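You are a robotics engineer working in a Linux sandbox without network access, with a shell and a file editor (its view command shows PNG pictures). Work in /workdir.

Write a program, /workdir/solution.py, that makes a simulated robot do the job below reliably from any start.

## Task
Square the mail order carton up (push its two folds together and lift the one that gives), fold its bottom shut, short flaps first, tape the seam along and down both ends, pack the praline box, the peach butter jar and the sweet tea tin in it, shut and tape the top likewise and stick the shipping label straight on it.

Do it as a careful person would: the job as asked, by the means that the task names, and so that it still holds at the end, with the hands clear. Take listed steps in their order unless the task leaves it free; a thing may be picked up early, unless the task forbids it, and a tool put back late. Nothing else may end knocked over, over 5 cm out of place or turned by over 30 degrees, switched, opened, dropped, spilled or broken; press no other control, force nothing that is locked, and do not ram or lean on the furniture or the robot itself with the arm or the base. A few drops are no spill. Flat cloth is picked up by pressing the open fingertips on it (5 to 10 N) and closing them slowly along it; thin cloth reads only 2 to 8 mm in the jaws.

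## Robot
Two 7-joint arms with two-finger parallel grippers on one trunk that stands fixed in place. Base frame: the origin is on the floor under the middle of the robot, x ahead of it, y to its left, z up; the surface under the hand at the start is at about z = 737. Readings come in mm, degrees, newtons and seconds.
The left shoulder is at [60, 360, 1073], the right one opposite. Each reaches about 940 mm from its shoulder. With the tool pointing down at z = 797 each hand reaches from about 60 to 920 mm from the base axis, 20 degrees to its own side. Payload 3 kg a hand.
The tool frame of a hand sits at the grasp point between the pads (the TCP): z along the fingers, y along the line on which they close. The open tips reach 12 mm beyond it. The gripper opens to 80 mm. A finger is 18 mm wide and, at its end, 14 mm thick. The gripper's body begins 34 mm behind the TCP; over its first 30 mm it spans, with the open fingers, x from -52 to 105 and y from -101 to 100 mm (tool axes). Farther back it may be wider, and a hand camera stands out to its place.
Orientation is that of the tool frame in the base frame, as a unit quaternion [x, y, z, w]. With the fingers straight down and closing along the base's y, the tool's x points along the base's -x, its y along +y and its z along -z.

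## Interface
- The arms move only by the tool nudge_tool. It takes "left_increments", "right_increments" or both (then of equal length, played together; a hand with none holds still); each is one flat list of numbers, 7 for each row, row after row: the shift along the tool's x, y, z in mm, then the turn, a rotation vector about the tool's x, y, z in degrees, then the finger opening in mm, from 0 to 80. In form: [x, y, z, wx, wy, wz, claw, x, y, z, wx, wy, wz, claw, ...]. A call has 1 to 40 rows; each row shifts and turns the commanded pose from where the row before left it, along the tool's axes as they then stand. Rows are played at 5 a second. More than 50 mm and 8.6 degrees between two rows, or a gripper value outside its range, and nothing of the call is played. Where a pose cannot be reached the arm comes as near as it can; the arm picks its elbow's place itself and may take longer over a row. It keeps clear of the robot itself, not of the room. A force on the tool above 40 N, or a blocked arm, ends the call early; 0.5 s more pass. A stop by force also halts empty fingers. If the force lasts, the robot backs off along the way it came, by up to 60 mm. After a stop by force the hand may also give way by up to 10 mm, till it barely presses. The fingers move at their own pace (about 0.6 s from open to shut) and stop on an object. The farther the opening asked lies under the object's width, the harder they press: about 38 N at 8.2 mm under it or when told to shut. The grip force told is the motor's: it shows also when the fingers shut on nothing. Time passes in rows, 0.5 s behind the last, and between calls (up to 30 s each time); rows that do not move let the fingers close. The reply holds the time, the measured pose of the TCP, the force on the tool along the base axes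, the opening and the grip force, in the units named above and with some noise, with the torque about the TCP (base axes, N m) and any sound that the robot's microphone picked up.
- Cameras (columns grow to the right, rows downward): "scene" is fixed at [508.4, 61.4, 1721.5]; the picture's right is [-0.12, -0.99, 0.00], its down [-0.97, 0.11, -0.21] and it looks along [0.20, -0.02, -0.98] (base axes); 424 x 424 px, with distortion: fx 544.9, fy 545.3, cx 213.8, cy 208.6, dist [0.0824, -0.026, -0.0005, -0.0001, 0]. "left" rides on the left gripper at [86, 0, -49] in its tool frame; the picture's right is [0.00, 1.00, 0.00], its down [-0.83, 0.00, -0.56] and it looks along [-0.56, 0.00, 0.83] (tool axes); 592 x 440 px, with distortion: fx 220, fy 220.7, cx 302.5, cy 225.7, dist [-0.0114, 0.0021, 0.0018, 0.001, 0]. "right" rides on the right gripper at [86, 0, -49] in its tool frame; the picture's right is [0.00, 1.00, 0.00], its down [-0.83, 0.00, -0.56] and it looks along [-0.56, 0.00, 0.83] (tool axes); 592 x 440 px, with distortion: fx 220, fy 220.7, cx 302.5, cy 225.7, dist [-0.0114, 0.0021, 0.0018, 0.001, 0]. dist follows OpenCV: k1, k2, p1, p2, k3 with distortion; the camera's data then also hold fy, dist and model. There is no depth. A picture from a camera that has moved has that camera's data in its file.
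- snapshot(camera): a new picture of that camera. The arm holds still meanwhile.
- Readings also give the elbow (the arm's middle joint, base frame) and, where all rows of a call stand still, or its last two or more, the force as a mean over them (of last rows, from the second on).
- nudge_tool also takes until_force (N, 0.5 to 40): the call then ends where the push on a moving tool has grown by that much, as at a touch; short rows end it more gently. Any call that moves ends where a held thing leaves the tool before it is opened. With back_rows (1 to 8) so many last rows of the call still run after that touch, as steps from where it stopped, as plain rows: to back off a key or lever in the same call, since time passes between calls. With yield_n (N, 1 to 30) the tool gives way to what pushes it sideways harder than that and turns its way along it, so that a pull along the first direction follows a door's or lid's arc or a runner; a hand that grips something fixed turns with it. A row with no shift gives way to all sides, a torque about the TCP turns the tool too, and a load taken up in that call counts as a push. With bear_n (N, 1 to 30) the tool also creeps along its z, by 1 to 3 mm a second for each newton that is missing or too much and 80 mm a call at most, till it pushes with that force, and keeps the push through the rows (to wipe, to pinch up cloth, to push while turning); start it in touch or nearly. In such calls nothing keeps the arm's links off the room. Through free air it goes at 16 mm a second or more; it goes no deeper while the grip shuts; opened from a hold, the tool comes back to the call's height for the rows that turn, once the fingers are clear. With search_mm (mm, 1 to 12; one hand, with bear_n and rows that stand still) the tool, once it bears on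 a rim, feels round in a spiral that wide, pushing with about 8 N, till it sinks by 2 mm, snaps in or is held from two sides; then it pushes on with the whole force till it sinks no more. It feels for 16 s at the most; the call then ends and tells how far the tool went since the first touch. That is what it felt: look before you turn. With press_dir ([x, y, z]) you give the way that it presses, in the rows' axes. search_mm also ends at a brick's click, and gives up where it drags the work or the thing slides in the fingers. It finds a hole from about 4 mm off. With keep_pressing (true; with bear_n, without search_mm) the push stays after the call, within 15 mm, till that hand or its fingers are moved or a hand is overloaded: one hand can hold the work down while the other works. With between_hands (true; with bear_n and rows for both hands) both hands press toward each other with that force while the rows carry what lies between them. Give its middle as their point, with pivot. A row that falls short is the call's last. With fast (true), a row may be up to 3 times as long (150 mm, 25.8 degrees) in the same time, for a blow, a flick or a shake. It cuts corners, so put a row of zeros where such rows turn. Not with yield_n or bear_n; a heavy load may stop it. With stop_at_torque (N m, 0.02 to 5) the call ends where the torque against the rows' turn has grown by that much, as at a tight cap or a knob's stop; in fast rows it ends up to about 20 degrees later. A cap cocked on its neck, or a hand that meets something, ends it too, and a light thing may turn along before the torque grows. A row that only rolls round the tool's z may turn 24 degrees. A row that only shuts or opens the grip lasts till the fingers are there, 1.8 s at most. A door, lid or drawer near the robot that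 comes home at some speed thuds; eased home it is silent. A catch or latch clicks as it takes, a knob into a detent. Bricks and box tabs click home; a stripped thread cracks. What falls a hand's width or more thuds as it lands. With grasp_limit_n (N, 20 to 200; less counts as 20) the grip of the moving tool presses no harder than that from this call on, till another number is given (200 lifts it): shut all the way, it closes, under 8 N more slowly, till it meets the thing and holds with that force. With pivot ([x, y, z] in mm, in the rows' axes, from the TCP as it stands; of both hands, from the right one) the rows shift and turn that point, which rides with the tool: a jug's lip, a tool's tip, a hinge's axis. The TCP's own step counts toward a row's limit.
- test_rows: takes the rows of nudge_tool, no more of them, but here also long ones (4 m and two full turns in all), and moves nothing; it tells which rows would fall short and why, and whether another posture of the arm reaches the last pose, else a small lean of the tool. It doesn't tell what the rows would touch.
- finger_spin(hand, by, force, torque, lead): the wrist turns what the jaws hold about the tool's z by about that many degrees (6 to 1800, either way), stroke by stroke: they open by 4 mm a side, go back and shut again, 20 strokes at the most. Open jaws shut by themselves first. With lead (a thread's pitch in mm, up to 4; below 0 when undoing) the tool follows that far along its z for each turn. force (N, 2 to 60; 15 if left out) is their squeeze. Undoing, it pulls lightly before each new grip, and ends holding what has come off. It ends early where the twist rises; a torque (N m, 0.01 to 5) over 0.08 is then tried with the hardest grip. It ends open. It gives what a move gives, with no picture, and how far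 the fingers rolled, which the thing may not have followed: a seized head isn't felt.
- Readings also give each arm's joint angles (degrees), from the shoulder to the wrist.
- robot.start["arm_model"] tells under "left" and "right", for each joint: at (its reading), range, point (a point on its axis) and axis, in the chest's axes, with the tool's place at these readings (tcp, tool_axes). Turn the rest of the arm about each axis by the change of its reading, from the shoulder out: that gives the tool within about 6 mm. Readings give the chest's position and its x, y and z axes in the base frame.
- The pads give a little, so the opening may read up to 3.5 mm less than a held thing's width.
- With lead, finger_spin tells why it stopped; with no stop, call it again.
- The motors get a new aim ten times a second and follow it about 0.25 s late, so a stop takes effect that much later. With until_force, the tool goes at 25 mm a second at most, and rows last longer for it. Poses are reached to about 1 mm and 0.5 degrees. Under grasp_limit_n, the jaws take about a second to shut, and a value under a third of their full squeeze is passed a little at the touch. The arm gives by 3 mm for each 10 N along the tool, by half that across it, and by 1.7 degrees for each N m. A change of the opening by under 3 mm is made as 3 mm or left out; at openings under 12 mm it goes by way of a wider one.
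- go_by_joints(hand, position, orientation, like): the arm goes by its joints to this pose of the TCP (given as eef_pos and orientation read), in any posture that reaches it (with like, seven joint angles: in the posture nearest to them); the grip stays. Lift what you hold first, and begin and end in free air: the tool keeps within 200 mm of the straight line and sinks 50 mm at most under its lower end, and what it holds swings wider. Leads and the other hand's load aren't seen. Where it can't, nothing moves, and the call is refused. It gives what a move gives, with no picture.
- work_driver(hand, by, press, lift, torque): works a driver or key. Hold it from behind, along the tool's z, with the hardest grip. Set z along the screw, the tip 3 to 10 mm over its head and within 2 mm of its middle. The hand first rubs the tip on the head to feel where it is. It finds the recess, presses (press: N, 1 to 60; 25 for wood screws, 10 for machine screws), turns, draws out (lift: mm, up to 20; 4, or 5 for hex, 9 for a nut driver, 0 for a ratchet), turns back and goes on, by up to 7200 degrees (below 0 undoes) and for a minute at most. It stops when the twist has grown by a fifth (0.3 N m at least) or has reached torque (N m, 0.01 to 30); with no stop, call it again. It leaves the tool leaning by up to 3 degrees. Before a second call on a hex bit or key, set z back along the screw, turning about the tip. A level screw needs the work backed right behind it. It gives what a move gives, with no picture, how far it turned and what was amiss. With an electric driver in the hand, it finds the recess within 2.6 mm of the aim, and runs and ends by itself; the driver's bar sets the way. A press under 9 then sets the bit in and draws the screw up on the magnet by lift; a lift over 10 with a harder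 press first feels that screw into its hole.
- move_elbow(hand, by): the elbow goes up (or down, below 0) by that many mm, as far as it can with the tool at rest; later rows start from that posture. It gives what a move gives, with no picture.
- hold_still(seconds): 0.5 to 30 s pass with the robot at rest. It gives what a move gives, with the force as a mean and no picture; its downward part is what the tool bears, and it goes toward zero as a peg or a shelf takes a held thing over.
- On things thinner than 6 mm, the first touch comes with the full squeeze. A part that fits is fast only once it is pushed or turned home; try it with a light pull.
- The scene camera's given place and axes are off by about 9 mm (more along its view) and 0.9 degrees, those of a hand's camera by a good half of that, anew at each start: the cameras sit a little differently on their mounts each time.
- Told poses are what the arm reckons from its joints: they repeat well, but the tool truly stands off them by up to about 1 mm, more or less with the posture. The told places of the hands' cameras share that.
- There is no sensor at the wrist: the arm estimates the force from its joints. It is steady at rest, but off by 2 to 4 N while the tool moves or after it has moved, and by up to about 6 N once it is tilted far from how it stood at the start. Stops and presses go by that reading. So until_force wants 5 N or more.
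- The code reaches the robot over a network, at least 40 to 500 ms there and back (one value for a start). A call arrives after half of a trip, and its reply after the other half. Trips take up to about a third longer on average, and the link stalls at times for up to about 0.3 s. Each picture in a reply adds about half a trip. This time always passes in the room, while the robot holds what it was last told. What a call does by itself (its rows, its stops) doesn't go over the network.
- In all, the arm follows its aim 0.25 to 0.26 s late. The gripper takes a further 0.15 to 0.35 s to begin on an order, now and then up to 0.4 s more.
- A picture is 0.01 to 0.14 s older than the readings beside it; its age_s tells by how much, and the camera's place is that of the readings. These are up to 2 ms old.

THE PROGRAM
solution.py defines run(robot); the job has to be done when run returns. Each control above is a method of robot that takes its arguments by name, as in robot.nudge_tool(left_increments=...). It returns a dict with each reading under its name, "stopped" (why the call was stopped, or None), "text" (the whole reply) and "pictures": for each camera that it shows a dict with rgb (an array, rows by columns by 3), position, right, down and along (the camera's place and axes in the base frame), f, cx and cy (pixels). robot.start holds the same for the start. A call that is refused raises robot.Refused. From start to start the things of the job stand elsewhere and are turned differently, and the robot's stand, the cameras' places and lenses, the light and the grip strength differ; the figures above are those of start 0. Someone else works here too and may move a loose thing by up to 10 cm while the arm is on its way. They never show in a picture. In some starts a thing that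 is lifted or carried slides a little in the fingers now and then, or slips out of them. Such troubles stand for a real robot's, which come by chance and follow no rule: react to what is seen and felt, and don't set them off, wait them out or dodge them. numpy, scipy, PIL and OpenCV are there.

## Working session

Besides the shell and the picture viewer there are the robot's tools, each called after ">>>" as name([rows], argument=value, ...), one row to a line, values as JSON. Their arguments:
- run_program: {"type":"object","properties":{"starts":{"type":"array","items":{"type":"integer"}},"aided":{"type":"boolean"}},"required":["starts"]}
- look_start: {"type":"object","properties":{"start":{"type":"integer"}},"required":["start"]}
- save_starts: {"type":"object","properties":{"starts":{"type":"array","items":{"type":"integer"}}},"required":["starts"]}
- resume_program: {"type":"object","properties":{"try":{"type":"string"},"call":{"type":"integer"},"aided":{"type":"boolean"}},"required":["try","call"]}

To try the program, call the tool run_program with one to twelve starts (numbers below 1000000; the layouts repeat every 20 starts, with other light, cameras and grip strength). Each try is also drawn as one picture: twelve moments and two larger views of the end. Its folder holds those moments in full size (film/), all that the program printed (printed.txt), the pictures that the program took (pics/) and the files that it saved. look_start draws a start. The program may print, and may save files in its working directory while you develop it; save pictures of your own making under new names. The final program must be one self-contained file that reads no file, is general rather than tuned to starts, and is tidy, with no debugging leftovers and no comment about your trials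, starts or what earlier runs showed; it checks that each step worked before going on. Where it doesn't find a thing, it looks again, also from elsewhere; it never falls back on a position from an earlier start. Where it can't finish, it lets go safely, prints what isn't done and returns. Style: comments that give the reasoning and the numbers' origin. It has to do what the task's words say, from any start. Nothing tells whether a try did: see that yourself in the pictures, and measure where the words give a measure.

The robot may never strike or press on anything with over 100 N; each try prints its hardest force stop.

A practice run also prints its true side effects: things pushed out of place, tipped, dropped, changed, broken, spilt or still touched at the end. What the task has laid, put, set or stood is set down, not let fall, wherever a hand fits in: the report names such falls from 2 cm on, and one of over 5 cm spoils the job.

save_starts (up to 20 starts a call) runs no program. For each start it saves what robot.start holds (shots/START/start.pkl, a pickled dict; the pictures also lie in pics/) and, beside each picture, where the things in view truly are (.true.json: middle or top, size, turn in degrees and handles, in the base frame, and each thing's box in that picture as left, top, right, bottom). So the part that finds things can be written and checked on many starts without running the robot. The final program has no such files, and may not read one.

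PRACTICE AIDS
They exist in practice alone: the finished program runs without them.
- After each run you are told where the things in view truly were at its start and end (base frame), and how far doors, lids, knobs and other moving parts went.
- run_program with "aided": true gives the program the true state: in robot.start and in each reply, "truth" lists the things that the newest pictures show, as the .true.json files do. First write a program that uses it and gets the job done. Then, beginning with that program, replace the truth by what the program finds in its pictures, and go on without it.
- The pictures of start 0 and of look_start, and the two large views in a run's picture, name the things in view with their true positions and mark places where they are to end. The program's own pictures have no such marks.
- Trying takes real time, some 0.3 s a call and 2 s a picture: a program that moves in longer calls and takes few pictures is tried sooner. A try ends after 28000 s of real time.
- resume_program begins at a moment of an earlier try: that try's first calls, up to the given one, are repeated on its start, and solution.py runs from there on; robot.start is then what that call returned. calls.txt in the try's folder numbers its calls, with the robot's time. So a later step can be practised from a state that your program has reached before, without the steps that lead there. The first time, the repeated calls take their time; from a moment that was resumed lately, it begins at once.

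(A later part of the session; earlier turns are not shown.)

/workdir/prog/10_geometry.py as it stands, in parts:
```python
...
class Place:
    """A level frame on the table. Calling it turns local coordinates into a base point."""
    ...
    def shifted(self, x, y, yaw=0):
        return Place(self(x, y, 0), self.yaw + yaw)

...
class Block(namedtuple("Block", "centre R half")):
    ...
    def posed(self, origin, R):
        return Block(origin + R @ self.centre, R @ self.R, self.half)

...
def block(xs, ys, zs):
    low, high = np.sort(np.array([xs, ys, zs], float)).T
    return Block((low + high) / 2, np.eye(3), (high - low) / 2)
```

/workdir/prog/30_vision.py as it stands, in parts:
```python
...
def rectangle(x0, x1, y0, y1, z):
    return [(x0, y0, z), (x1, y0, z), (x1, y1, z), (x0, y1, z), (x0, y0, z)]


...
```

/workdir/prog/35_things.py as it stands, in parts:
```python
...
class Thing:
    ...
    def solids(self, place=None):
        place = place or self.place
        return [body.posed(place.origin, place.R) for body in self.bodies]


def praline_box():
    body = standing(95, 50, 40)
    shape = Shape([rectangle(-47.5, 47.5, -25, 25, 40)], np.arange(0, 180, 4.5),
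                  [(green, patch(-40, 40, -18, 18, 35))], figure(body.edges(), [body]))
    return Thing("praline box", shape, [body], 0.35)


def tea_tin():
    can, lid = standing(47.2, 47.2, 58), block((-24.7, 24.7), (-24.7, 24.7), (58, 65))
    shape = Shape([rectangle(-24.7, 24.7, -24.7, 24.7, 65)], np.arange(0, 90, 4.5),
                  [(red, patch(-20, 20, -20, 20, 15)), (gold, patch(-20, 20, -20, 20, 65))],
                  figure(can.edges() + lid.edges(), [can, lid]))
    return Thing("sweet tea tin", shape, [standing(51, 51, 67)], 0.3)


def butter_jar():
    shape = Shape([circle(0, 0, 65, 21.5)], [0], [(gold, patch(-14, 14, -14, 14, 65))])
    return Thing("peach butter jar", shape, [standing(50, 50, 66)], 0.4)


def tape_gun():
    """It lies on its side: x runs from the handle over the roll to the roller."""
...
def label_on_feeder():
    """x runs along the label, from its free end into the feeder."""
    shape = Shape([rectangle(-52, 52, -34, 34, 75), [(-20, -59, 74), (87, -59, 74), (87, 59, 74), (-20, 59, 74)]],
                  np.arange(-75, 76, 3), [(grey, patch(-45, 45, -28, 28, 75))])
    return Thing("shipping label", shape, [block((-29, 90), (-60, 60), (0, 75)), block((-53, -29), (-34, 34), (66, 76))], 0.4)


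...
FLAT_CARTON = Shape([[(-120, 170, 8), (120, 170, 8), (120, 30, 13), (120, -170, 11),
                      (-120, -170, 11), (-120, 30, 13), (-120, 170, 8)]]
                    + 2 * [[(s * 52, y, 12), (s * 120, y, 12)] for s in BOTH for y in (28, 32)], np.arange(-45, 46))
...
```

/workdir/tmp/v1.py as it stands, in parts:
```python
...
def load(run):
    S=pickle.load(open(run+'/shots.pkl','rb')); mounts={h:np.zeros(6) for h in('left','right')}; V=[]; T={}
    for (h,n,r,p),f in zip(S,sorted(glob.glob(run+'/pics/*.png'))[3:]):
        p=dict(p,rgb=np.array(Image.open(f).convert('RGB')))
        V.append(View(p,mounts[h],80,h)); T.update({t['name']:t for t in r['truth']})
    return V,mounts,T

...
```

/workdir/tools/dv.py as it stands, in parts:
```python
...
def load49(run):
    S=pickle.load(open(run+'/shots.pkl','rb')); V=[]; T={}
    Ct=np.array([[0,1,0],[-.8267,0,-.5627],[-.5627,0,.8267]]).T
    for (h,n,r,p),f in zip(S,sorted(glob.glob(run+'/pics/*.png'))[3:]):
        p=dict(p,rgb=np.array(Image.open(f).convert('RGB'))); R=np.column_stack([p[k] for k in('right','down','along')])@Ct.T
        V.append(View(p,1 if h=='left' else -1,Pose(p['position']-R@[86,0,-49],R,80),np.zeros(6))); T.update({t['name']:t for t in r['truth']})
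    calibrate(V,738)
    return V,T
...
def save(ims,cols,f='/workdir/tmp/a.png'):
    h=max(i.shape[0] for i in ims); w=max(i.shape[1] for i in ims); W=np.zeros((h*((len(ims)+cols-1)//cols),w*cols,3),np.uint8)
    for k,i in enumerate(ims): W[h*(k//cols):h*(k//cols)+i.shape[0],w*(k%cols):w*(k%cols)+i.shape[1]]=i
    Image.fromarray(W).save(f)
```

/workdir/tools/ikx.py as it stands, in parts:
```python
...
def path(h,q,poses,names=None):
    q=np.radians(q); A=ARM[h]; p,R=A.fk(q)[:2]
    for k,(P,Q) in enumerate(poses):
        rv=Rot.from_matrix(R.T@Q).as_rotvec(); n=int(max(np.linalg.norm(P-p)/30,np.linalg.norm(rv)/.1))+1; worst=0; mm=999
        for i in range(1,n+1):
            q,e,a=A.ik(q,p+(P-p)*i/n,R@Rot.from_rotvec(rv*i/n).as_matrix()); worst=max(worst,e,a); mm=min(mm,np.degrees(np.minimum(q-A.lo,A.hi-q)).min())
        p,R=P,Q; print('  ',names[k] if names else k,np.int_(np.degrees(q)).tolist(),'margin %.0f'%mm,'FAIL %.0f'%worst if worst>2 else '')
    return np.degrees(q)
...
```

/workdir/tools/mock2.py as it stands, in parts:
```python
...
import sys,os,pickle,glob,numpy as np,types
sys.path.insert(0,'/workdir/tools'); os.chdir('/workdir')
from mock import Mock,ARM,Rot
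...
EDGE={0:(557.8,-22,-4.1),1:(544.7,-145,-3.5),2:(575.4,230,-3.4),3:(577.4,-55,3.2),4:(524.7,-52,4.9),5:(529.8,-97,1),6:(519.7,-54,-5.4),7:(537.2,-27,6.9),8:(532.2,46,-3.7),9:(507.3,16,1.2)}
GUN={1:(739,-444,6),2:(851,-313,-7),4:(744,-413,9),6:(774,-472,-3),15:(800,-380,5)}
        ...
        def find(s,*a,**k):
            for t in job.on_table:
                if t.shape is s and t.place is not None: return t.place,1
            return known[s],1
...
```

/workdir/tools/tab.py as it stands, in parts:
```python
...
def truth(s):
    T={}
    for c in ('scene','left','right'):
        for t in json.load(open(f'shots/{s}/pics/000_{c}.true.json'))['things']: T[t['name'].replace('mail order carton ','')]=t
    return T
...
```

>>> run_program(starts=[1,5,8,9], aided=true)

```text
start 1: the program ran to its end; ended at 271 s after 125 calls; force stops 1, the hardest at 41 N; side effects: mo carton back bottom is still touched; picture: runs/050_start1/film.png
truly, at the start (base frame, mm): mail order carton middle [709.0, -55.0, 744.0], turned -94.0 degrees; praline box middle [729.0, 164.0, 763.0], turned -61.0 degrees; mail order carton inside top [665.0, -52.0, 816.0], turned -94.0 degrees; peach butter jar middle [605.0, -369.0, 776.0], turned -84.0 degrees; sweet tea tin middle [617.0, 191.0, 776.0], turned -99.0 degrees; shipping label middle [832.0, 143.0, 818.0], turned -94.0 degrees; mail order carton back bottom flap middle [615.0, -189.0, 753.0], turned to 0.0 degrees (shut 90.0, open 0.0); mail order carton front bottom flap middle [623.0, -50.0, 744.0], turned to 0.0 degrees (shut 90.0, open 0.0); mail order carton back wall middle [701.0, -195.0, 753.0], turned to 178.0 degrees (shut 90.0, open 0.0); label feeder middle [863.0, 141.0, 780.0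], turned -94.0 degrees; mail order carton left bottom flap middle [629.0, -20.0, 751.0], turned to 0.0 degrees (shut 90.0, open 0.0); mail order carton left wall middle [711.0, -25.0, 751.0], turned to 2.0 degrees (shut 90.0, open 0.0); mail order carton left top flap middle [794.0, -30.0, 751.0], turned to 0.0 degrees (shut 90.0, open 0.0); mail order carton back top flap middle [787.0, -200.0, 753.0], turned to 0.0 degrees (shut 90.0, open 0.0)
truly, at the end (base frame, mm): mail order carton middle [638.0, -145.0, 864.0], turned -7.0 degrees; praline box middle [713.0, 241.0, 763.0], turned -61.0 degrees; mail order carton inside top [647.0, -73.0, 909.0], turned -7.0 degrees; peach butter jar middle [599.0, -385.0, 776.0], turned -84.0 degrees; sweet tea tin middle [596.0, 196.0, 776.0], turned -119.0 degrees; shipping label middle [832.0, 143.0, 818.0], turned -94.0 degrees; mail order carton back bottom flap middle [658.0, -37.0, 924.0], turned to 75.1 degrees (shut 90.0, open 0.0); mail order carton right bottom flap middle [716.0, -80.0, 911.0], turned to 89.3 degrees (shut 90.0, open 0.0); mail order carton left bottom flap middle [584.0, -68.0, 912.0], turned to 88.0 degrees (shut 90.0, open 0.0); mail order carton front bottom flap middle [638.0, -145.0, 950.0], turned to -0.3 degrees (shut 90.0, open 0.0); mail order carton back wall middle [662.0, -3.0, 864.0], turned to 92.8 degrees (shut 90.0, open 0.0); mail order carton right wall middle [751.0, -86.0, 864.0], turned to 87.2 degrees (shut 90.0, open 0.0); mail order carton left wall middle [549.0, -62.0, 864.0], turned to 87.2 degrees (shut 90.0, open 0.0); mail order carton back top flap middle [662.0, -3.0, 778.0], turned to 0.4 degrees (shut 90.0, open 0.0); mail order carton front top flap middle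 [638.0, -144.0, 778.0], turned to 1.5 degrees (shut 90.0, open 0.0); mail order carton right top flap middle [751.0, -86.0, 782.0], turned to -0.0 degrees (shut 90.0, open 0.0)
truly, parts that move: mail order carton back bottom flap turns from 90 (shut) to 0 (open) degrees: 0 at the start, -3.1 to 75.3 on the way, 75.1 at the end; mail order carton front bottom flap turns from 90 (shut) to 0 (open) degrees: 0 at the start, -1.5 to 0.1 on the way, -0.3 at the end; mail order carton back wall turns from 90 (shut) to 0 (open) degrees: 178 at the start, 45 to 178 on the way, 92.8 at the end; mail order carton left bottom flap turns from 90 (shut) to 0 (open) degrees: 0 at the start, 0 to 102.1 on the way, 88 at the end; mail order carton left wall turns from 90 (shut) to 0 (open) degrees: 2 at the start, 2 to 135 on the way, 87.2 at the end; mail order carton left top flap turns from 90 (shut) to 0 (open) degrees: 0 at the start, 0 to 0.2 on the way, 0.2 at the end; mail order carton back top flap turns from 90 (shut) to 0 (open) degrees: 0 at the start, -0.3 to 1.7 on the way, 0.4 at the end; mail order carton front top flap turns from 90 (shut) to 0 (open) degrees: 0 at the start, -0.3 to 1.7 on the way, 1.5 at the end

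start 5: the program ran to its end; ended at 290 s after 139 calls; force stops 1, the hardest at 40 N; side effects: mo carton back bottom is still touched; picture: runs/050_start5/film.png
truly, at the start (base frame, mm): mail order carton middle [658.0, 35.0, 737.0], turned -88.0 degrees; praline box middle [711.0, 241.0, 755.0], turned -26.0 degrees; mail order carton inside top [614.0, 33.0, 808.0], turned -88.0 degrees; peach butter jar middle [675.0, -259.0, 768.0], turned -88.0 degrees; sweet tea tin middle [605.0, 257.0, 768.0], turned 162.0 degrees; shipping label middle [815.0, 241.0, 810.0], turned -84.0 degrees; mail order carton back bottom flap middle [578.0, -108.0, 745.0], turned to 0.0 degrees (shut 90.0, open 0.0); mail order carton back wall middle [664.0, -105.0, 745.0], turned to 178.0 degrees (shut 90.0, open 0.0); mail order carton front bottom flap middle [572.0, 32.0, 737.0], turned to 0.0 degrees (shut 90.0, open 0.0); mail order carton left bottom flap middle [574.0, 62.0, 743.0], turned to 0.0 degrees (shut 90.0, open 0.0); mail order carton back top flap middle [750.0, -101.0, 745.0], turned to 0.0 degrees (shut 90.0, open 0.0); mail order carton left wall middle [657.0, 65.0, 743.0], turned to 2.0 degrees (shut 90.0, open 0.0); red tape gun middle [730.0, -347.0, 764.0], turned 14.0 degrees; mail order carton front top flap middle [744.0, 39.0, 737.0], turned to 0.0 degrees (shut 90.0, open 0.0); label feeder middle [846.0, 245.0, 772.0], turned -84.0 degrees; mail order carton left top flap middle [739.0, 69.0, 743.0], turned to 0.0 degrees (shut 90.0, open 0.0)
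truly, at the end (base frame, mm): mail order carton middle [640.0, -89.0, 856.0], turned 0.0 degrees; praline box middle [712.0, 361.0, 755.0], turned -26.0 degrees; mail order carton inside top [640.0, -17.0, 901.0], turned 0.0 degrees; peach butter jar middle [589.0, -331.0, 768.0], turned -88.0 degrees; sweet tea tin middle [608.0, 315.0, 768.0], turned 164.0 degrees; shipping label middle [815.0, 241.0, 810.0], turned -84.0 degrees; mail order carton back bottom flap middle [641.0, 21.0, 917.0], turned to 73.7 degrees (shut 90.0, open 0.0); mail order carton left bottom flap middle [574.0, -17.0, 904.0], turned to 88.5 degrees (shut 90.0, open 0.0); mail order carton front bottom flap middle [640.0, -88.0, 943.0], turned to 1.0 degrees (shut 90.0, open 0.0); mail order carton right bottom flap middle [707.0, -16.0, 904.0], turned to 88.6 degrees (shut 90.0, open 0.0); mail order carton back wall middle [641.0, 55.0, 856.0], turned to 90.4 degrees (shut 90.0, open 0.0); mail order carton left wall middle [539.0, -17.0, 856.0], turned to 89.6 degrees (shut 90.0, open 0.0); mail order carton right wall middle [742.0, -16.0, 856.0], turned to 89.6 degrees (shut 90.0, open 0.0); mail order carton back top flap middle [641.0, 54.0, 770.0], turned to 1.5 degrees (shut 90.0, open 0.0); mail order carton front top flap middle [640.0, -87.0, 770.0], turned to 2.4 degrees (shut 90.0, open 0.0); mail order carton left top flap middle [539.0, -17.0, 774.0], turned to 0.4 degrees (shut 90.0, open 0.0)
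truly, parts that move: mail order carton back bottom flap turns from 90 (shut) to 0 (open) degrees: 0 at the start, -1.5 to 74.7 on the way, 73.7 at the end; mail order carton back wall turns from 90 (shut) to 0 (open) degrees: 178 at the start, 45 to 178 on the way, 90.4 at the end; mail order carton front bottom flap turns from 90 (shut) to 0 (open) degrees: 0 at the start, -0.3 to 1 on the way, 1 at the end; mail order carton left bottom flap turns from 90 (shut) to 0 (open) degrees: 0 at the start, 0 to 101.2 on the way, 88.5 at the end; mail order carton back top flap turns from 90 (shut) to 0 (open) degrees: 0 at the start, 0 to 2.2 on the way, 1.5 at the end; mail order carton left wall turns from 90 (shut) to 0 (open) degrees: 2 at the start, 2 to 135 on the way, 89.6 at the end; mail order carton front top flap turns from 90 (shut) to 0 (open) degrees: 0 at the start, 0 to 3.1 on the way, 2.4 at the end; mail order carton left top flap turns from 90 (shut) to 0 (open) degrees: 0 at the start, 0 to 0.4 on the way, 0.4 at the end

start 8: the program ran to its end; ended at 263 s after 125 calls; force stops 1, the hardest at 40 N; side effects: mo carton back bottom is still touched; picture: runs/050_start8/film.png
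truly, at the start (base frame, mm): mail order carton middle [706.0, -15.0, 745.0], turned -92.0 degrees; praline box middle [689.0, 283.0, 763.0], turned -7.0 degrees; mail order carton inside top [661.0, -14.0, 816.0], turned -92.0 degrees; peach butter jar middle [621.0, -304.0, 776.0], turned -63.0 degrees; sweet tea tin middle [682.0, 153.0, 776.0], turned 124.0 degrees; shipping label middle [830.0, 188.0, 818.0], turned -88.0 degrees; mail order carton back bottom flap middle [614.0, -152.0, 753.0], turned to 0.0 degrees (shut 90.0, open 0.0); mail order carton back wall middle [701.0, -155.0, 753.0], turned to 178.0 degrees (shut 90.0, open 0.0); mail order carton left bottom flap middle [624.0, 18.0, 751.0], turned to 0.0 degrees (shut 90.0, open 0.0); mail order carton back top flap middle [787.0, -158.0, 753.0], turned to 0.0 degrees (shut 90.0, open 0.0); mail order carton front bottom flap middle [619.0, -12.0, 745.0], turned to 0.0 degrees (shut 90.0, open 0.0); mail order carton left wall middle [707.0, 15.0, 751.0], turned to 2.0 degrees (shut 90.0, open 0.0); label feeder middle [861.0, 189.0, 780.0], turned -88.0 degrees; mail order carton front top flap middle [792.0, -18.0, 745.0], turned to 0.0 degrees (shut 90.0, open 0.0); mail order carton left top flap middle [789.0, 12.0, 751.0], turned to 0.0 degrees (shut 90.0, open 0.0); red tape gun middle [714.0, -440.0, 772.0], turned -1.0 degrees
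truly, at the end (base frame, mm): mail order carton middle [613.0, -111.0, 864.0], turned -8.0 degrees; praline box middle [689.0, 283.0, 763.0], turned -7.0 degrees; mail order carton inside top [623.0, -40.0, 909.0], turned -8.0 degrees; peach butter jar middle [592.0, -350.0, 776.0], turned -63.0 degrees; sweet tea tin middle [786.0, 331.0, 776.0], turned 125.0 degrees; shipping label middle [830.0, 188.0, 818.0], turned -88.0 degrees; mail order carton back bottom flap middle [635.0, -4.0, 924.0], turned to 74.6 degrees (shut 90.0, open 0.0); mail order carton right bottom flap middle [692.0, -49.0, 911.0], turned to 89.2 degrees (shut 90.0, open 0.0); mail order carton left bottom flap middle [561.0, -33.0, 912.0], turned to 87.9 degrees (shut 90.0, open 0.0); mail order carton front bottom flap middle [613.0, -111.0, 951.0], turned to 0.1 degrees (shut 90.0, open 0.0); mail order carton back wall middle [640.0, 30.0, 864.0], turned to 92.8 degrees (shut 90.0, open 0.0); mail order carton right wall middle [727.0, -55.0, 864.0], turned to 87.2 degrees (shut 90.0, open 0.0); mail order carton left wall middle [525.0, -26.0, 864.0], turned to 87.2 degrees (shut 90.0, open 0.0); mail order carton back top flap middle [639.0, 28.0, 778.0], turned to 3.6 degrees (shut 90.0, open 0.0); mail order carton front top flap middle [613.0, -111.0, 778.0], turned to 1.0 degrees (shut 90.0, open 0.0); mail order carton right top flap middle [727.0, -56.0, 782.0], turned to -0.0 degrees (shut 90.0, open 0.0)
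truly, parts that move: mail order carton back bottom flap turns from 90 (shut) to 0 (open) degrees: 0 at the start, -1.6 to 74.9 on the way, 74.6 at the end; mail order carton back wall turns from 90 (shut) to 0 (open) degrees: 178 at the start, 45 to 178 on the way, 92.8 at the end; mail order carton left bottom flap turns from 90 (shut) to 0 (open) degrees: 0 at the start, 0 to 102.3 on the way, 87.9 at the end; mail order carton back top flap turns from 90 (shut) to 0 (open) degrees: 0 at the start, -0.1 to 3.6 on the way, 3.6 at the end; mail order carton front bottom flap turns from 90 (shut) to 0 (open) degrees: 0 at the start, -1.5 to 0.1 on the way, 0.1 at the end; mail order carton left wall turns from 90 (shut) to 0 (open) degrees: 2 at the start, 2 to 135 on the way, 87.2 at the end; mail order carton front top flap turns from 90 (shut) to 0 (open) degrees: 0 at the start, 0 to 2.3 on the way, 1 at the end; mail order carton left top flap turns from 90 (shut) to 0 (open) degrees: 0 at the start, 0 to 0.3 on the way, 0.3 at the end

start 9: the program ran to its end; ended at 136 s after 87 calls; force stops 0; side effects: none; picture: runs/050_start9/film.png
truly, at the start (base frame, mm): mail order carton middle [658.0, -44.0, 732.0], turned -80.0 degrees; praline box middle [661.0, 230.0, 751.0], turned 129.0 degrees; mail order carton inside top [614.0, -52.0, 804.0], turned -80.0 degrees; peach butter jar middle [564.0, -373.0, 764.0], turned -75.0 degrees; sweet tea tin middle [656.0, 125.0, 764.0], turned 102.0 degrees; shipping label middle [800.0, 130.0, 806.0], turned -52.0 degrees; mail order carton back bottom flap middle [598.0, -197.0, 741.0], turned to 0.0 degrees (shut 90.0, open 0.0); mail order carton back wall middle [683.0, -182.0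, 741.0], turned to 178.0 degrees (shut 90.0, open 0.0); label feeder middle [825.0, 149.0, 768.0], turned -52.0 degrees; mail order carton front bottom flap middle [573.0, -60.0, 732.0], turned to 0.0 degrees (shut 90.0, open 0.0); mail order carton left wall middle [653.0, -15.0, 739.0], turned to 2.0 degrees (shut 90.0, open 0.0); mail order carton left bottom flap middle [571.0, -29.0, 739.0], turned to 0.0 degrees (shut 90.0, open 0.0); mail order carton back top flap middle [768.0, -167.0, 741.0], turned to 0.0 degrees (shut 90.0, open 0.0); mail order carton left top flap middle [734.0, 0.0, 739.0], turned to 0.0 degrees (shut 90.0, open 0.0); red tape gun middle [775.0, -469.0, 760.0], turned -8.0 degrees; mail order carton front top flap middle [743.0, -29.0, 732.0], turned to 0.0 degrees (shut 90.0, open 0.0)
truly, at the end (base frame, mm): mail order carton middle [601.0, -102.0, 732.0], turned -89.0 degrees; praline box middle [661.0, 230.0, 751.0], turned 129.0 degrees; mail order carton inside top [556.0, -104.0, 804.0], turned -89.0 degrees; peach butter jar middle [613.0, -377.0, 764.0], turned -75.0 degrees; sweet tea tin middle [559.0, 211.0, 764.0], turned 101.0 degrees; shipping label middle [800.0, 130.0, 806.0], turned -52.0 degrees; mail order carton front bottom flap middle [515.0, -105.0, 733.0], turned to 0.3 degrees (shut 90.0, open 0.0); mail order carton left bottom flap middle [518.0, -69.0, 762.0], turned to 0.0 degrees (shut 90.0, open 0.0); mail order carton right wall middle [605.0, -268.0, 758.0], turned to 21.4 degrees (shut 90.0, open 0.0); mail order carton back wall middle [604.0, -233.0, 787.0], turned to 158.6 degrees (shut 90.0, open 0.0); mail order carton right bottom flap middle [523.0, -270.0, 758.0], turned to -0.0 degrees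 (shut 90.0, open 0.0); mail order carton right top flap middle [687.0, -266.0, 758.0], turned to -0.0 degrees (shut 90.0, open 0.0); mail order carton back bottom flap middle [518.0, -235.0, 787.0], turned to 0.0 degrees (shut 90.0, open 0.0); mail order carton back top flap middle [690.0, -231.0, 787.0], turned to 0.0 degrees (shut 90.0, open 0.0); mail order carton left wall middle [600.0, -67.0, 762.0], turned to 21.4 degrees (shut 90.0, open 0.0); red tape gun middle [775.0, -469.0, 760.0], turned -8.0 degrees
truly, parts that move: mail order carton back bottom flap turns from 90 (shut) to 0 (open) degrees: 0 at the start, 0 to 0 on the way, 0 at the end; mail order carton back wall turns from 90 (shut) to 0 (open) degrees: 178 at the start, 130.2 to 178 on the way, 158.6 at the end; mail order carton front bottom flap turns from 90 (shut) to 0 (open) degrees: 0 at the start, 0 to 0.3 on the way, 0.3 at the end; mail order carton left wall turns from 90 (shut) to 0 (open) degrees: 2 at the start, 2 to 49.9 on the way, 21.4 at the end; mail order carton left bottom flap turns from 90 (shut) to 0 (open) degrees: 0 at the start, 0 to 0 on the way, 0 at the end; mail order carton back top flap turns from 90 (shut) to 0 (open) degrees: 0 at the start, 0 to 0 on the way, 0 at the end; mail order carton left top flap turns from 90 (shut) to 0 (open) degrees: 0 at the start, 0 to 0 on the way, 0 at the end; mail order carton front top flap turns from 90 (shut) to 0 (open) degrees: 0 at the start, 0 to 0 on the way, 0 at the end
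```

```bash
cd /workdir; for s in 1 5 8 9; do echo "--- $s"; grep -E "FIT|==" runs/050_start$s/log.txt | sed -n '11,$p' | cut -c1-190; done; tail -4 runs/050_start1/log.txt
```

```text
--- 1
== STAGE 1 make_room call 20
  FIT jar [10] [603.7, -368.4, 742.6] -1.5 s0.71 err[1.4, -0.6] 7.5 tilt0 0.0s
  FIT jar [11] [597.9, -383.6, 742.6] -0.0 s0.73 err[1.1, -1.4] 6.0 tilt0 0.0s
  FIT praline [12] [729.1, 163.2, 742.6] 118.5 s0.76 err[0.7, -0.3] 0.5 tilt0 0.1s
  FIT praline [13] [713.2, 240.0, 742.6] 118.6 s0.76 err[0.9, -0.3] 0.4 tilt0 0.1s
== STAGE 2 open_carton call 48
  FIT shape [14, 15] [704.2, -120.4, 742.6] -4.2 s0.42  0.7s
  FIT Tube [16, 17] [637.3, -65.5, 742.6] -4.5 s0.37 a20.8 err[-1.0, -4.6] 0.5 wall 20.6 1.4s
== STAGE 3 square_carton call 65
  FIT Tube [18] [636.6, -67.3, 742.6] -3.0 s0.40 a89.5 err[-0.6, -1.8] -0.0 wall 90.9 0.8s
== STAGE 4 stand_carton_up call 74
  FIT Carton [19, 20] [652.0, -69.9, 742.6] -4.2 s0.38 c88 [2, -2, 2, -2] err[-0.8, -2.2] 0.2 w86 b[0 -0 -0 -0] t[0 ? 1 0] in[651, -72, 909] y-4 0.5s
== STAGE 5 fold_bottom call 89
  FIT Carton [21, 22] [649.0, -68.0, 742.6] -4.0 s1.00 c88 [57, 0, -4, 0] err[-4.4, 1.4] 0.2 w87 b[57 -0 -1 -0] t[0 ? 0 1] in[649, -68, 909] y-4 CHEAT s0.40 0.5s
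  FIT Carton [23, 24] [651.6, -70.9, 742.6] -6.1 s0.40 c89 [58, 57, -4, -1] err[-2.7, 0.6] 2.1 w88 b[57 55 -1 -0] t[0 ? 2 0] in[649, -70, 909] y-4 0.5s
== FAILED Trouble('stopped in row 12 (right hand): the force on the tool passed its limit at 41 N (the readings are from after the stop); the commanded pose is now the measured one') ['fold_
--- 5
== STAGE 1 make_room call 20
  FIT tin [10] [604.5, 255.7, 734.5] 70.8 s0.57 err[1.4, -0.1] 1.2 tilt0 0.1s
  FIT tin [11] [608.3, 315.2, 734.5] 74.9 s0.57 err[-0.3, 0.2] -0.9 tilt0 0.1s
  FIT jar [12] [673.7, -259.3, 734.5] 2.3 s0.64 err[1.4, 0.3] -0.3 tilt0 0.0s
  FIT jar [13] [588.0, -331.2, 734.5] 1.8 s0.65 err[1.0, 0.1] 0.2 tilt0 0.0s
  FIT praline [14] [711.9, 240.2, 734.5] 154.3 s0.66 err[1.1, -0.3] -0.3 tilt0 0.1s
  FIT praline [15] [712.5, 360.1, 734.5] 154.5 s0.68 err[0.8, -0.6] -0.5 tilt0 0.2s
== STAGE 2 open_carton call 62
  FIT shape [16, 17] [654.9, -32.9, 734.5] 1.1 s0.48  0.6s
  FIT Tube [18, 19] [616.4, -10.3, 734.5] 1.0 s0.38 a20.8 err[1.5, -4.7] -0.0 wall 20.3 1.3s
== STAGE 3 square_carton call 79
  FIT Tube [20] [617.2, -12.3, 734.5] 0.9 s0.44 a89.3 err[-0.2, -1.7] 0.1 wall 90.8 0.7s
== STAGE 4 stand_carton_up call 88
  FIT Carton [21, 22] [631.6, -14.6, 734.5] 0.6 s0.38 c87 [2, -1, 1, -1] err[-1.6, -0.4] 0.4 w86 b[-0 0 0 0] t[0 ? 2 0] in[630, -15, 901] y1 0.6s
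== STAGE 5 fold_bottom call 103
  FIT Carton [23, 24] [631.5, -10.8, 734.5] 0.6 s0.38 c89 [60, -1, 1, -1] err[-1.5, -1.2] 0.4 w87 b[56 0 -0 0] t[0 ? 0 2] in[630, -12, 901] y1 0.5s
  FIT Carton [25, 26] [631.0, -14.0, 734.5] 0.0 s1.00 c89 [56, 58, -1, 0] err[-3.9, 1.6] 1.8 w87 b[56 55 -0 0] t[0 ? 1 0] in[631, -14, 901] y0 CHEAT s0.40 0.7s
== FAILED Trouble('stopped in row 12 (right hand): the force on the tool passed its limit at 40 N (the readings are from after the stop); the commanded pose is now the measured one') ['fold_
--- 8
== STAGE 1 make_room call 20
  FIT tin [10] [681.5, 153.1, 742.4] 34.0 s0.69 err[0.4, -0.3] -0.0 tilt0 0.1s
  FIT tin [11] [785.3, 331.3, 742.4] 35.7 s0.66 err[0.3, -0.6] -0.7 tilt0 0.1s
  FIT jar [12] [621.9, -302.6, 742.4] 0.9 s0.71 err[-0.9, -1.4] 26.1 tilt0 0.0s
  FIT jar [13] [592.9, -348.9, 742.4] 3.0 s0.75 err[-0.9, -1.1] 24.0 tilt0 0.0s
== STAGE 2 open_carton call 48
  FIT shape [14, 15] [702.5, -83.8, 742.4] -2.2 s0.47  0.7s
  FIT Tube [16, 17] [618.3, -29.3, 742.4] -3.8 s0.40 a20.7 err[-1.0, -5.8] -0.2 wall 20.1 1.3s
== STAGE 3 square_carton call 66
  FIT Tube [18] [618.1, -30.7, 742.4] -2.8 s0.46 a89.3 err[-0.9, -3.3] -0.2 wall 91.0 0.8s
== STAGE 4 stand_carton_up call 75
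  FIT Carton [19, 20] [632.4, -34.3, 742.4] -3.8 s0.38 c88 [2, -2, 1, -1] err[-1.2, -1.8] -0.2 w86 b[0 -0 0 0] t[0 ? 1 0] in[631, -36, 909] y-4 0.5s
== STAGE 5 fold_bottom call 90
  FIT Carton [21, 22] [626.0, -34.0, 742.4] -6.0 s1.00 c89 [57, 1, 0, 0] err[-5.3, 0.4] 1.9 w87 b[57 -0 -0 0] t[0 ? 0 2] in[626, -34, 909] y-6 CHEAT s0.41 0.6s
  FIT Carton [23, 24] [628.1, -35.6, 742.4] -7.3 s0.39 c91 [62, 56, -1, -2] err[-2.1, -0.6] 1.3 w88 b[57 56 -0 0] t[0 ? 1 0] in[626, -36, 909] y-6 0.5s
== FAILED Trouble('stopped in row 12 (right hand): the force on the tool passed its limit at 40 N (the readings are from after the stop); the commanded pose is now the measured one') ['fold_
--- 9
== STAGE 1 make_room call 20
  FIT tin [10] [656.3, 125.2, 731.3] 13.2 s0.63 err[-0.3, -0.1] -1.2 tilt0 0.1s
  FIT tin [11] [557.2, 211.7, 731.3] 10.5 s0.61 err[1.6, -1.0] 0.5 tilt0 0.1s
  FIT jar [12] [563.4, -372.2, 731.3] 0.4 s0.71 err[0.6, -0.8] 14.6 tilt0 0.0s
  FIT jar [13, 14, 15] [560.3, -369.8, 731.3] -0.0 s0.68 err[0.7, 0.8] 30.0 tilt0 0.2s
  FIT jar [16] [560.4, -369.0, 731.3] 0.7 s0.71 err[0.6, -0.0] 29.3 tilt0 0.0s
  FIT jar [17] [555.5, -418.6, 731.3] 1.8 s0.74 err[0.5, -0.4] 28.2 tilt0 0.0s
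== STAGE 2 open_carton call 66
  FIT shape [18, 19] [669.8, -111.8, 731.3] 10.8 s0.43  0.7s
  FIT Tube [20, 21] [600.0, -97.5, 731.3] 1.6 s0.38 a21.8 err[0.9, -4.5] -0.6 wall 21.4 1.3s
== STAGE 3 square_carton call 84
== FAILED Trouble('the left hand cannot get there') ['square_carton:1086', 'move:239']
#121 fold_bottom:1186 nu t264 l[0,0,0]F[-4,-1,-1]w12 r[0,0,3]F[-3,-3,8]w0 w87 b[84 89 -2 50] t[0 ? -0 1] in[645,-70,909] y-6 
#122 fold_bottom:1187 nu t266 l[0,0,0]F[-2,-2,0]w12 r[0,0,3]F[-2,-3,7]w0 w87 b[85 89 -2 50] t[0 ? -0 1] in[645,-70,909] y-6 
#123 fold_bottom:1192 nu t270 l[1,0,0]F[-3,0,-1]w12 r[3,2,22]F[-1,-2,3]w0 w87 b[88 89 -0 75] t[0 ? 2 0] in[647,-74,909] y-7 {'stopped': 'stopped in row 12 (right hand): the force on the tool passed its limit at 41 N (the readings are from after th'}
== FAILED Trouble('stopped in row 12 (right hand): the force on the tool passed its limit at 41 N (the readings are from after the stop); the commanded pose is now the measured one') ['fold_bottom:1192', 'move:236']
```

```bash
cd /workdir && tail -5 runs/050_start9/log.txt | cut -c1-330; python - <<'E'
import pickle,numpy as np
D=pickle.load(open('runs/050_start9/dev.pkl','rb')); last=None
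for n,w,name,r in D['hist']:
    for t in r.get('truth',[]):
        if 'jar' in t['name']:
            c=np.array(t['centre'])
            if last is None or np.linalg.norm(c-last)>3: print(n,w,name,c,t['tilt'],r.get('stopped'))
            last=c
for n,w,name,r in D['hist'][-5:]:
    if 'left_joint angles' in r: print(n,r['left_joint angles'],r['left_elbow'],r['left_eef_pos'])
print(D['hist'][-3][3]['text'][:700])
E
grep -l "on_long\|long flap" exp/*.py; ls exp
```

```text
#82 see_tube:878 ho t127 l[0,0,0]F[0,2,1]w80 r[1,-1,-1]F[-1,1,0]w80 w21 b[0 -0 0 0] t[0 -0 ? 0] in[556,-104,804] y-89 
  FIT Tube [20, 21] [600.0, -97.5, 731.3] 1.6 s0.38 a21.8 err[0.9, -4.5] -0.6 wall 21.4 1.3s
== STAGE 3 square_carton call 84
#85 square_carton:1086 nu t136 l[-6,13,18]F[1,4,4]w26 r[-1,-1,12]F[-1,1,1]w23 w21 b[0 -0 0 0] t[0 ? 0 0] in[556,-104,804] y-89 {'left hand out of reach, appr': "row 32 (row 32: the arm would meet the robot's body; short by 8.0 mm and 4.0 degrees)"}
== FAILED Trouble('the left hand cannot get there') ['square_carton:1086', 'move:239']
1 survey:822 nudge_tool [ 564. -373.  764.] 0 None
42 set_aside:1023 nudge_tool [ 573. -388.  770.] 26 stopped in row 4 (right hand): the held thing left the tool; the commanded pose is now the measured one
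43 back_off:889 nudge_tool [ 561. -369.  764.] 0 None
60 set_aside:1023 nudge_tool [ 556. -419.  776.] 0 None
61 set_aside:1024 nudge_tool [ 556. -419.  764.] 0 None
85 square_carton:1086 nudge_tool [ 590. -394.  764.] 0 None
86  snapshot [ 606. -382.  764.] 0 None
87  snapshot [ 613. -377.  764.] 0 None
85 [63.5, 50.4, 5.2, 115.7, -108.9, 82.4, -95.6] [185.1, 92.0, 1211.0] [427.8, -89.3, 751.4]
time_s: 135.7
left_eef_pos: [427.8, -89.3, 751.4]
left_orientation: [0.581, -0.469, 0.495, -0.445]
left_contact_force: [1.4, 4.1, 4.1]
left_ft_torque: [-0.15, 0.59, -0.31]
left_grip_width: 25.8
left_grip_force: 0.1
left_joint angles: [63.5, 50.4, 5.2, 115.7, -108.9, 82.4, -95.6]
left_elbow: [185.1, 92.0, 1211.0]
left hand out of reach, approached as far as the arm can: row 32 (row 32: the arm would meet the robot's body; short by 8.0 mm and 4.0 degrees)
right_eef_pos: [605.7, -350.9, 841.8]
right_orientation: [0.716, -0.698, -0.002, 0.002]
right_contact_force: [-1.1, 1.3, 1.1]
right_ft_torque: [0.04, -0.09, 0.09]
right_grip_width: 23.0
right_grip_force: 0.0
right_joint angles: [6.7, 21.4, -5
e1.py
e10.py
e11.py
e12.py
e13.py
e14.py
e15.py
e16.py
e17.py
e18.py
e19.py
e2.py
e20.py
e21.py
e22.py
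e23.py
e24.py
e25.py
e26.py
e27.py
e28.py
e29.py
e3.py
e30.py
e31.py
e32.py
e33.py
e34.py
e35.py
e36.py
e37.py
e38.py
e39.py
e4.py
e40.py
e5.py
e6.py
e7.py
e8.py
e9.py
```

```bash
cd /workdir && grep -n "edge\|pinch" exp/e1[5-9].py exp/e2[0-2].py | cut -c1-170 | head -30; ls runs/050_start1/film runs/050_start1/pics | tail -32 | tr '\n' ' '
```

```text
exp/e15.py:10:    RL=frame(-UP*cos(25)-ey*sin(25),x=-ey); edge=np.array([-8.7,0,12.])
exp/e15.py:15:        F=lambda a,up=0:(top(s*ex,100,H-3.5,a,70-np.interp(a,[0,20,60],[5,5,0]))-28*ey-RL@edge+up*UP,RL,0)
exp/e16.py:6:    RL=frame(-UP*cos(25)-ey*sin(25),x=-ey); edge=np.array([-8.7,0,12.])
exp/e16.py:11:    F=lambda a,up=0:(top(ex,100,H-3.5,a,70-np.interp(a,[0,20,60],[5,5,0]))-28*ey-RF(a)@edge+up*UP,RF(a),0)
exp/e16.py:17:    M=lambda y,h,l:(lambda R:(B(0,y,H+h)-R@edge,R,80))(frame(-UP*cos(l)-ey*sin(l),x=-ey))
exp/e17.py:5:    edge=np.array([-8.7,0,12.])
exp/e17.py:12:    M=lambda y,h,l,w=80,x=0:(lambda R:(B(x,y,H+h)-R@edge,R,w))(frame(-UP*cos(l)-ey*sin(l),x=-ey))
exp/e19.py:14:    RH=frame(-UP*cos(50)+ex*sin(50),x=UP); edge=np.array([-8.7,0,12.])
exp/e19.py:15:    Hd=lambda a,up=0:(B(-72,0,H+70*cos(a)+1.7+up)-RH@edge,RH,float(np.clip(2*(71.7-70*sin(a))-6,12,80)))
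exp/e20.py:12:    RH=frame(-UP*cos(50)+ex*sin(50),x=UP); edge=np.array([-8.7,0,12.])
exp/e20.py:13:    Hd=lambda a,up=0:(B(-72,0,H+70*cos(a)+1.7+up)-RH@edge,RH,52)
exp/e21.py:8:    T=H+1.75; W=103.75; edge=np.array([-8.7,0,12.])
exp/e21.py:10:        R=frame(-UP*cos(lean)+(ex*cos(yaw)-ey*sin(yaw))*sin(lean),x=UP); return (B(x,y,T+up)-R@edge,R)
exp/e22.py:8:    T=H+1.75; W=103.75; edge=np.array([-8.7,0,12.])
exp/e22.py:10:        R=frame(-UP*cos(lean)+(ex*cos(yaw)-ey*sin(yaw))*sin(lean),x=UP); return (B(x,y,T+up)-R@edge,R)
040_right.json 040_right.png 046_left.json 046_left.png 057_left.json 057_left.png 062_left.json 062_left.png 063_right.json 063_right.png 079_left.json 079_left.png 080_right.json 080_right.png 092_right.json 092_right.png 110_left.json 110_left.png 111_right.json 111_right.png 124_left.json 124_left.png 125_right.json 125_right.png 136_left.json 136_left.png 137_right.json 137_right.png 153_left.json 153_left.png 154_right.json 154_right.png 
```

View /workdir/runs/050_start1/film.png

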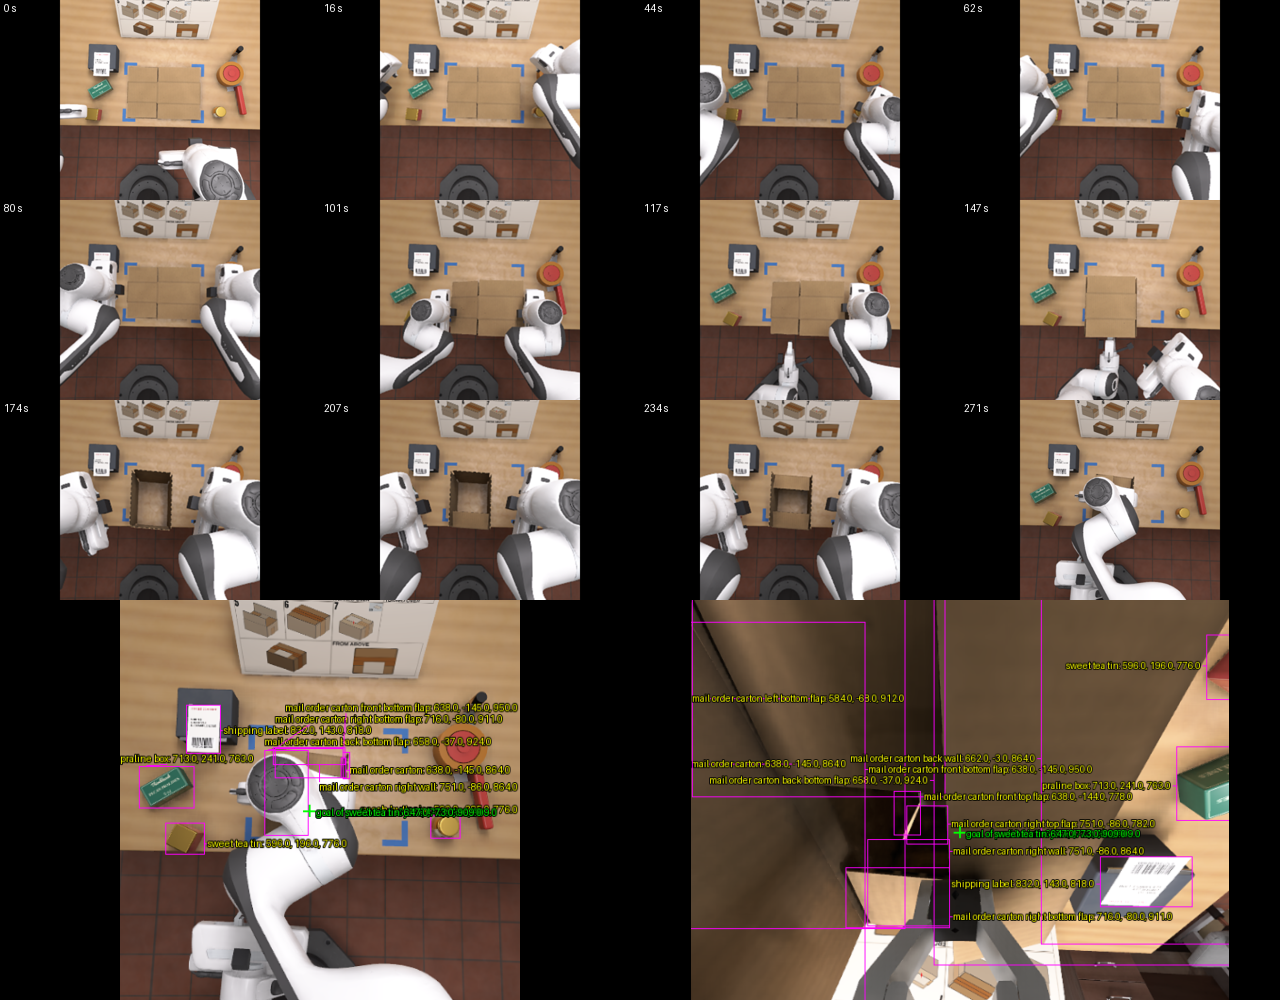

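```bash
cd /workdir && cat exp/e17.py exp/e18.py | cut -c1-230
```

```text
def run(robot):
    b=Bot(robot); b.g['right']=0
    ex=np.array([cos(-1),sin(-1),0.]); ey=np.cross(UP,ex); c=np.array([664,-68,743.]); H=172
    B=lambda x,y,z:c+x*ex+y*ey+z*UP
    edge=np.array([-8.7,0,12.])
    def top(out,dist,h,a,r,off=3.5):
        d=UP*cos(a)-out*sin(a); n=out*cos(a)+UP*sin(a)
        return B(0,0,h)+dist*out+r*d+off*n
    G=lambda a,x=-94:(top(-ey,71.7,H,a,38,0)+x*ex,frame(ex,x=UP*cos(a)+ey*sin(a)))
    b.move(right=[(B(-180,-200,H+80),frame(.7*ex-UP-.5*ey,x=UP),36),G(0,-150)]); b.snap('right')
    b.move(right=G(0),step=10); b.grip('right',0)
    M=lambda y,h,l,w=80,x=0:(lambda R:(B(x,y,H+h)-R@edge,R,w))(frame(-UP*cos(l)-ey*sin(l),x=-ey))
    b.move(left=M(-10,55,19)); b.move(left=M(-10,-3,19),step=5,tag='both'); b.snap('right')
    b.move(right=[G(a) for a in np.linspace(0,25,6)],tag='r25')
    b.move(right=[G(a) for a in np.linspace(25,42,4)],tag='r42'); b.snap('right')
    b.move(left=[M(-5,15,19),M(5,55,19),M(5,70,19,0)],step=8,tag='up')
    b.move(right=[G(a) for a in np.linspace(42,50,3)],tag='r50')
    F=lambda out,a,d,x=0:(lambda q:M((q-c)@ey,q[2]-c[2]-H,10,0,x))(top(out,70,H,a,70-d))
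    b.move(left=[M(-14,60,10,0),F(-ey,48,3)],step=4,tag='on')
    b.grip('right',12); b.move(right=G(50,-160),step=15,tag='out'); b.move(right=G(0,-200)); b.snap('right')
    b.move(left=[F(-ey,a,4) for a in np.linspace(48,90,9)],tag='r90'); b.wait(2); b.snap('right')
    b.move(left=[M(-10,60,10,0),M(0,100,10,0)],tag='up')
    R=frame(-UP,x=-ex)
    K=lambda a,up=0:(top(ey,70,H,a,70-np.interp(a,[0,20,60,90],[5,5,3,8]),2)+(12+up)*UP,R,0)
    b.move(left=K(0,30)); b.move(left=K(0),step=4,tag='on')
    for a0,a1 in((0,30),(30,60),(60,90)):
        b.move(left=[K(a) for a in np.linspace(a0,a1,8)[1:]],tag=f'l{a1}')
    b.wait(2); b.snap('right')
def run(robot):
    b=Bot(robot); b.g['right']=0; b.g['left']=0
    ex=np.array([cos(-1),sin(-1),0.]); ey=np.cross(UP,ex); c=np.array([664,-68,743.]); H=172
    B=lambda x,y,z:c+x*ex+y*ey+z*UP
    def top(out,dist,h,a,r,off=3.5):
        d=UP*cos(a)-out*sin(a); n=out*cos(a)+UP*sin(a)
        return B(0,0,h)+dist*out+r*d+off*n
    G=lambda a,x=-94:(top(-ey,71.7,H,a,38,0)+x*ex,frame(ex,x=UP*cos(a)+ey*sin(a)))
    R=frame(-UP,x=-ex)
    K=lambda out,a,up=0:(top(out,71.7,H,a,70,1.7*sin(a))+(12+up-np.interp(a,[0,20,60,90],[5,5,3,4]))*UP,R,0)
    b.move(left=[K(-ey,49,30),K(-ey,49,10)]); b.move(left=K(-ey,49),step=3,tag='on')
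    b.grip('right',12); b.move(right=G(50,-150),step=10,tag='out'); b.move(right=G(0,-190)); b.snap('right')
    for a0,a1 in((49,70),(70,90)): b.move(left=[K(-ey,a) for a in np.linspace(a0,a1,6)],tag=f'r{a1}')
    b.wait(3); b.snap('right')
    b.move(left=[K(-ey,a) for a in(80,70,60,50)]+[K(-ey,48,20),K(ey,0,30)],tag='up',step=12)
    b.move(left=K(ey,0),step=4,tag='on')
    for a0,a1 in((0,30),(30,60),(60,90)):
        b.move(left=[K(ey,a) for a in np.linspace(a0,a1,8)[1:]],tag=f'l{a1}')
    b.wait(3); b.snap('right','left')
    for k,t in b.T().items():
        if 'bottom flap' in k: log(k,t['centre'],t['pivot'])
```

```bash
cd /workdir && cat tools/tab.py | head -8; cat > tools/plan.py <<'E'
"""top views of the layouts"""
import sys; sys.path.insert(0,'/workdir/tools')
from dv import *
from tab import truth
from mock2 import EDGE,GUN
V,T0=load49('/workdir/runs/049_start20'); f0=FLAT_CARTON.find(V,738)[0]; print(f0.shifted(0,70).origin,f0.yaw)
ims=[]
for n in range(20):
    T=truth(n); im=np.full((200,400,3),255,np.uint8); z=0
    P=lambda k,d=0:Place([*T[k]['centre'][:2],z],T[k]['yaw']+d)
    flat=f0 if n==0 else P('mail order carton',90).shifted(0,-70)
    px=lambda p:(int((500-p[1])/3),int((1050-p[0])/3))
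    def rect(b,col):
        cv2.polylines(im,[np.array([px(b.centre+b.R@(b.half*[i,j,0])) for i,j in((1,1),(1,-1),(-1,-1),(-1,1))])],True,col,1)
    rect(block((-120,120),(-170,170),(0,1)).posed(flat.origin,flat.R),(160,110,50))
    for th,pl,col in((praline_box(),P('praline box'),(0,150,0)),(tea_tin(),P('sweet tea tin'),(200,0,0)),(butter_jar(),P('peach butter jar'),(220,170,0)),(label_on_feeder(),P('shipping label',90),(0,0,0)),
        (tape_gun(),P('red tape gun') if 'red tape gun' in T else Place([*GUN[n][:2],z],GUN[n][2]),(255,0,255))):
        for b in th.solids(pl): rect(b,col)
    if n in EDGE: e=Place([*EDGE[n][:2],0],EDGE[n][2]); cv2.line(im,px(e(0,-900,0)),px(e(0,900,0)),(0,0,255))
    cv2.line(im,px([450,0]),px([500,0]),(0,0,0)); cv2.rectangle(im,(0,0),(399,199),(180,180,180)); cv2.putText(im,str(n),(4,16),0,.5,(0,0,0)); ims.append(im)
save(ims,4)
E
python tools/plan.py
```

```text
import json,pickle,numpy as np
def truth(s):
    T={}
    for c in ('scene','left','right'):
        for t in json.load(open(f'shots/{s}/pics/000_{c}.true.json'))['things']: T[t['name'].replace('mail order carton ','')]=t
    return T
if __name__=='__main__':
  for s in range(0,20):Traceback (most recent call last):
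  File "/workdir/tools/plan.py", line 3, in <module>
    from dv import *
  File "/workdir/tools/dv.py", line 5, in <module>
    exec(compile(open(f'/workdir/prog/{f}.py').read(),f'/workdir/prog/{f}.py','exec'))
    ~~~~^^^^^^^^^^^^^^^^^^^^^^^^^^^^^^^^^^^^^^^^^^^^^^^^^^^^^^^^^^^^^^^^^^^^^^^^^^^^^^
  File "/workdir/prog/35_things.py", line 113, in <module>
    class Flap:
    ...<34 lines>...
            return point + inward * max(0, -inward @ (point + behind - edge))
  File "/workdir/prog/35_things.py", line 117, in Flap
    FINGERS = np.array([(x * (FINGER_HALF + z / 26), y * (14 + z * 0.26), -z)
                              ^^^^^^^^^^^
NameError: name 'FINGER_HALF' is not defined
```

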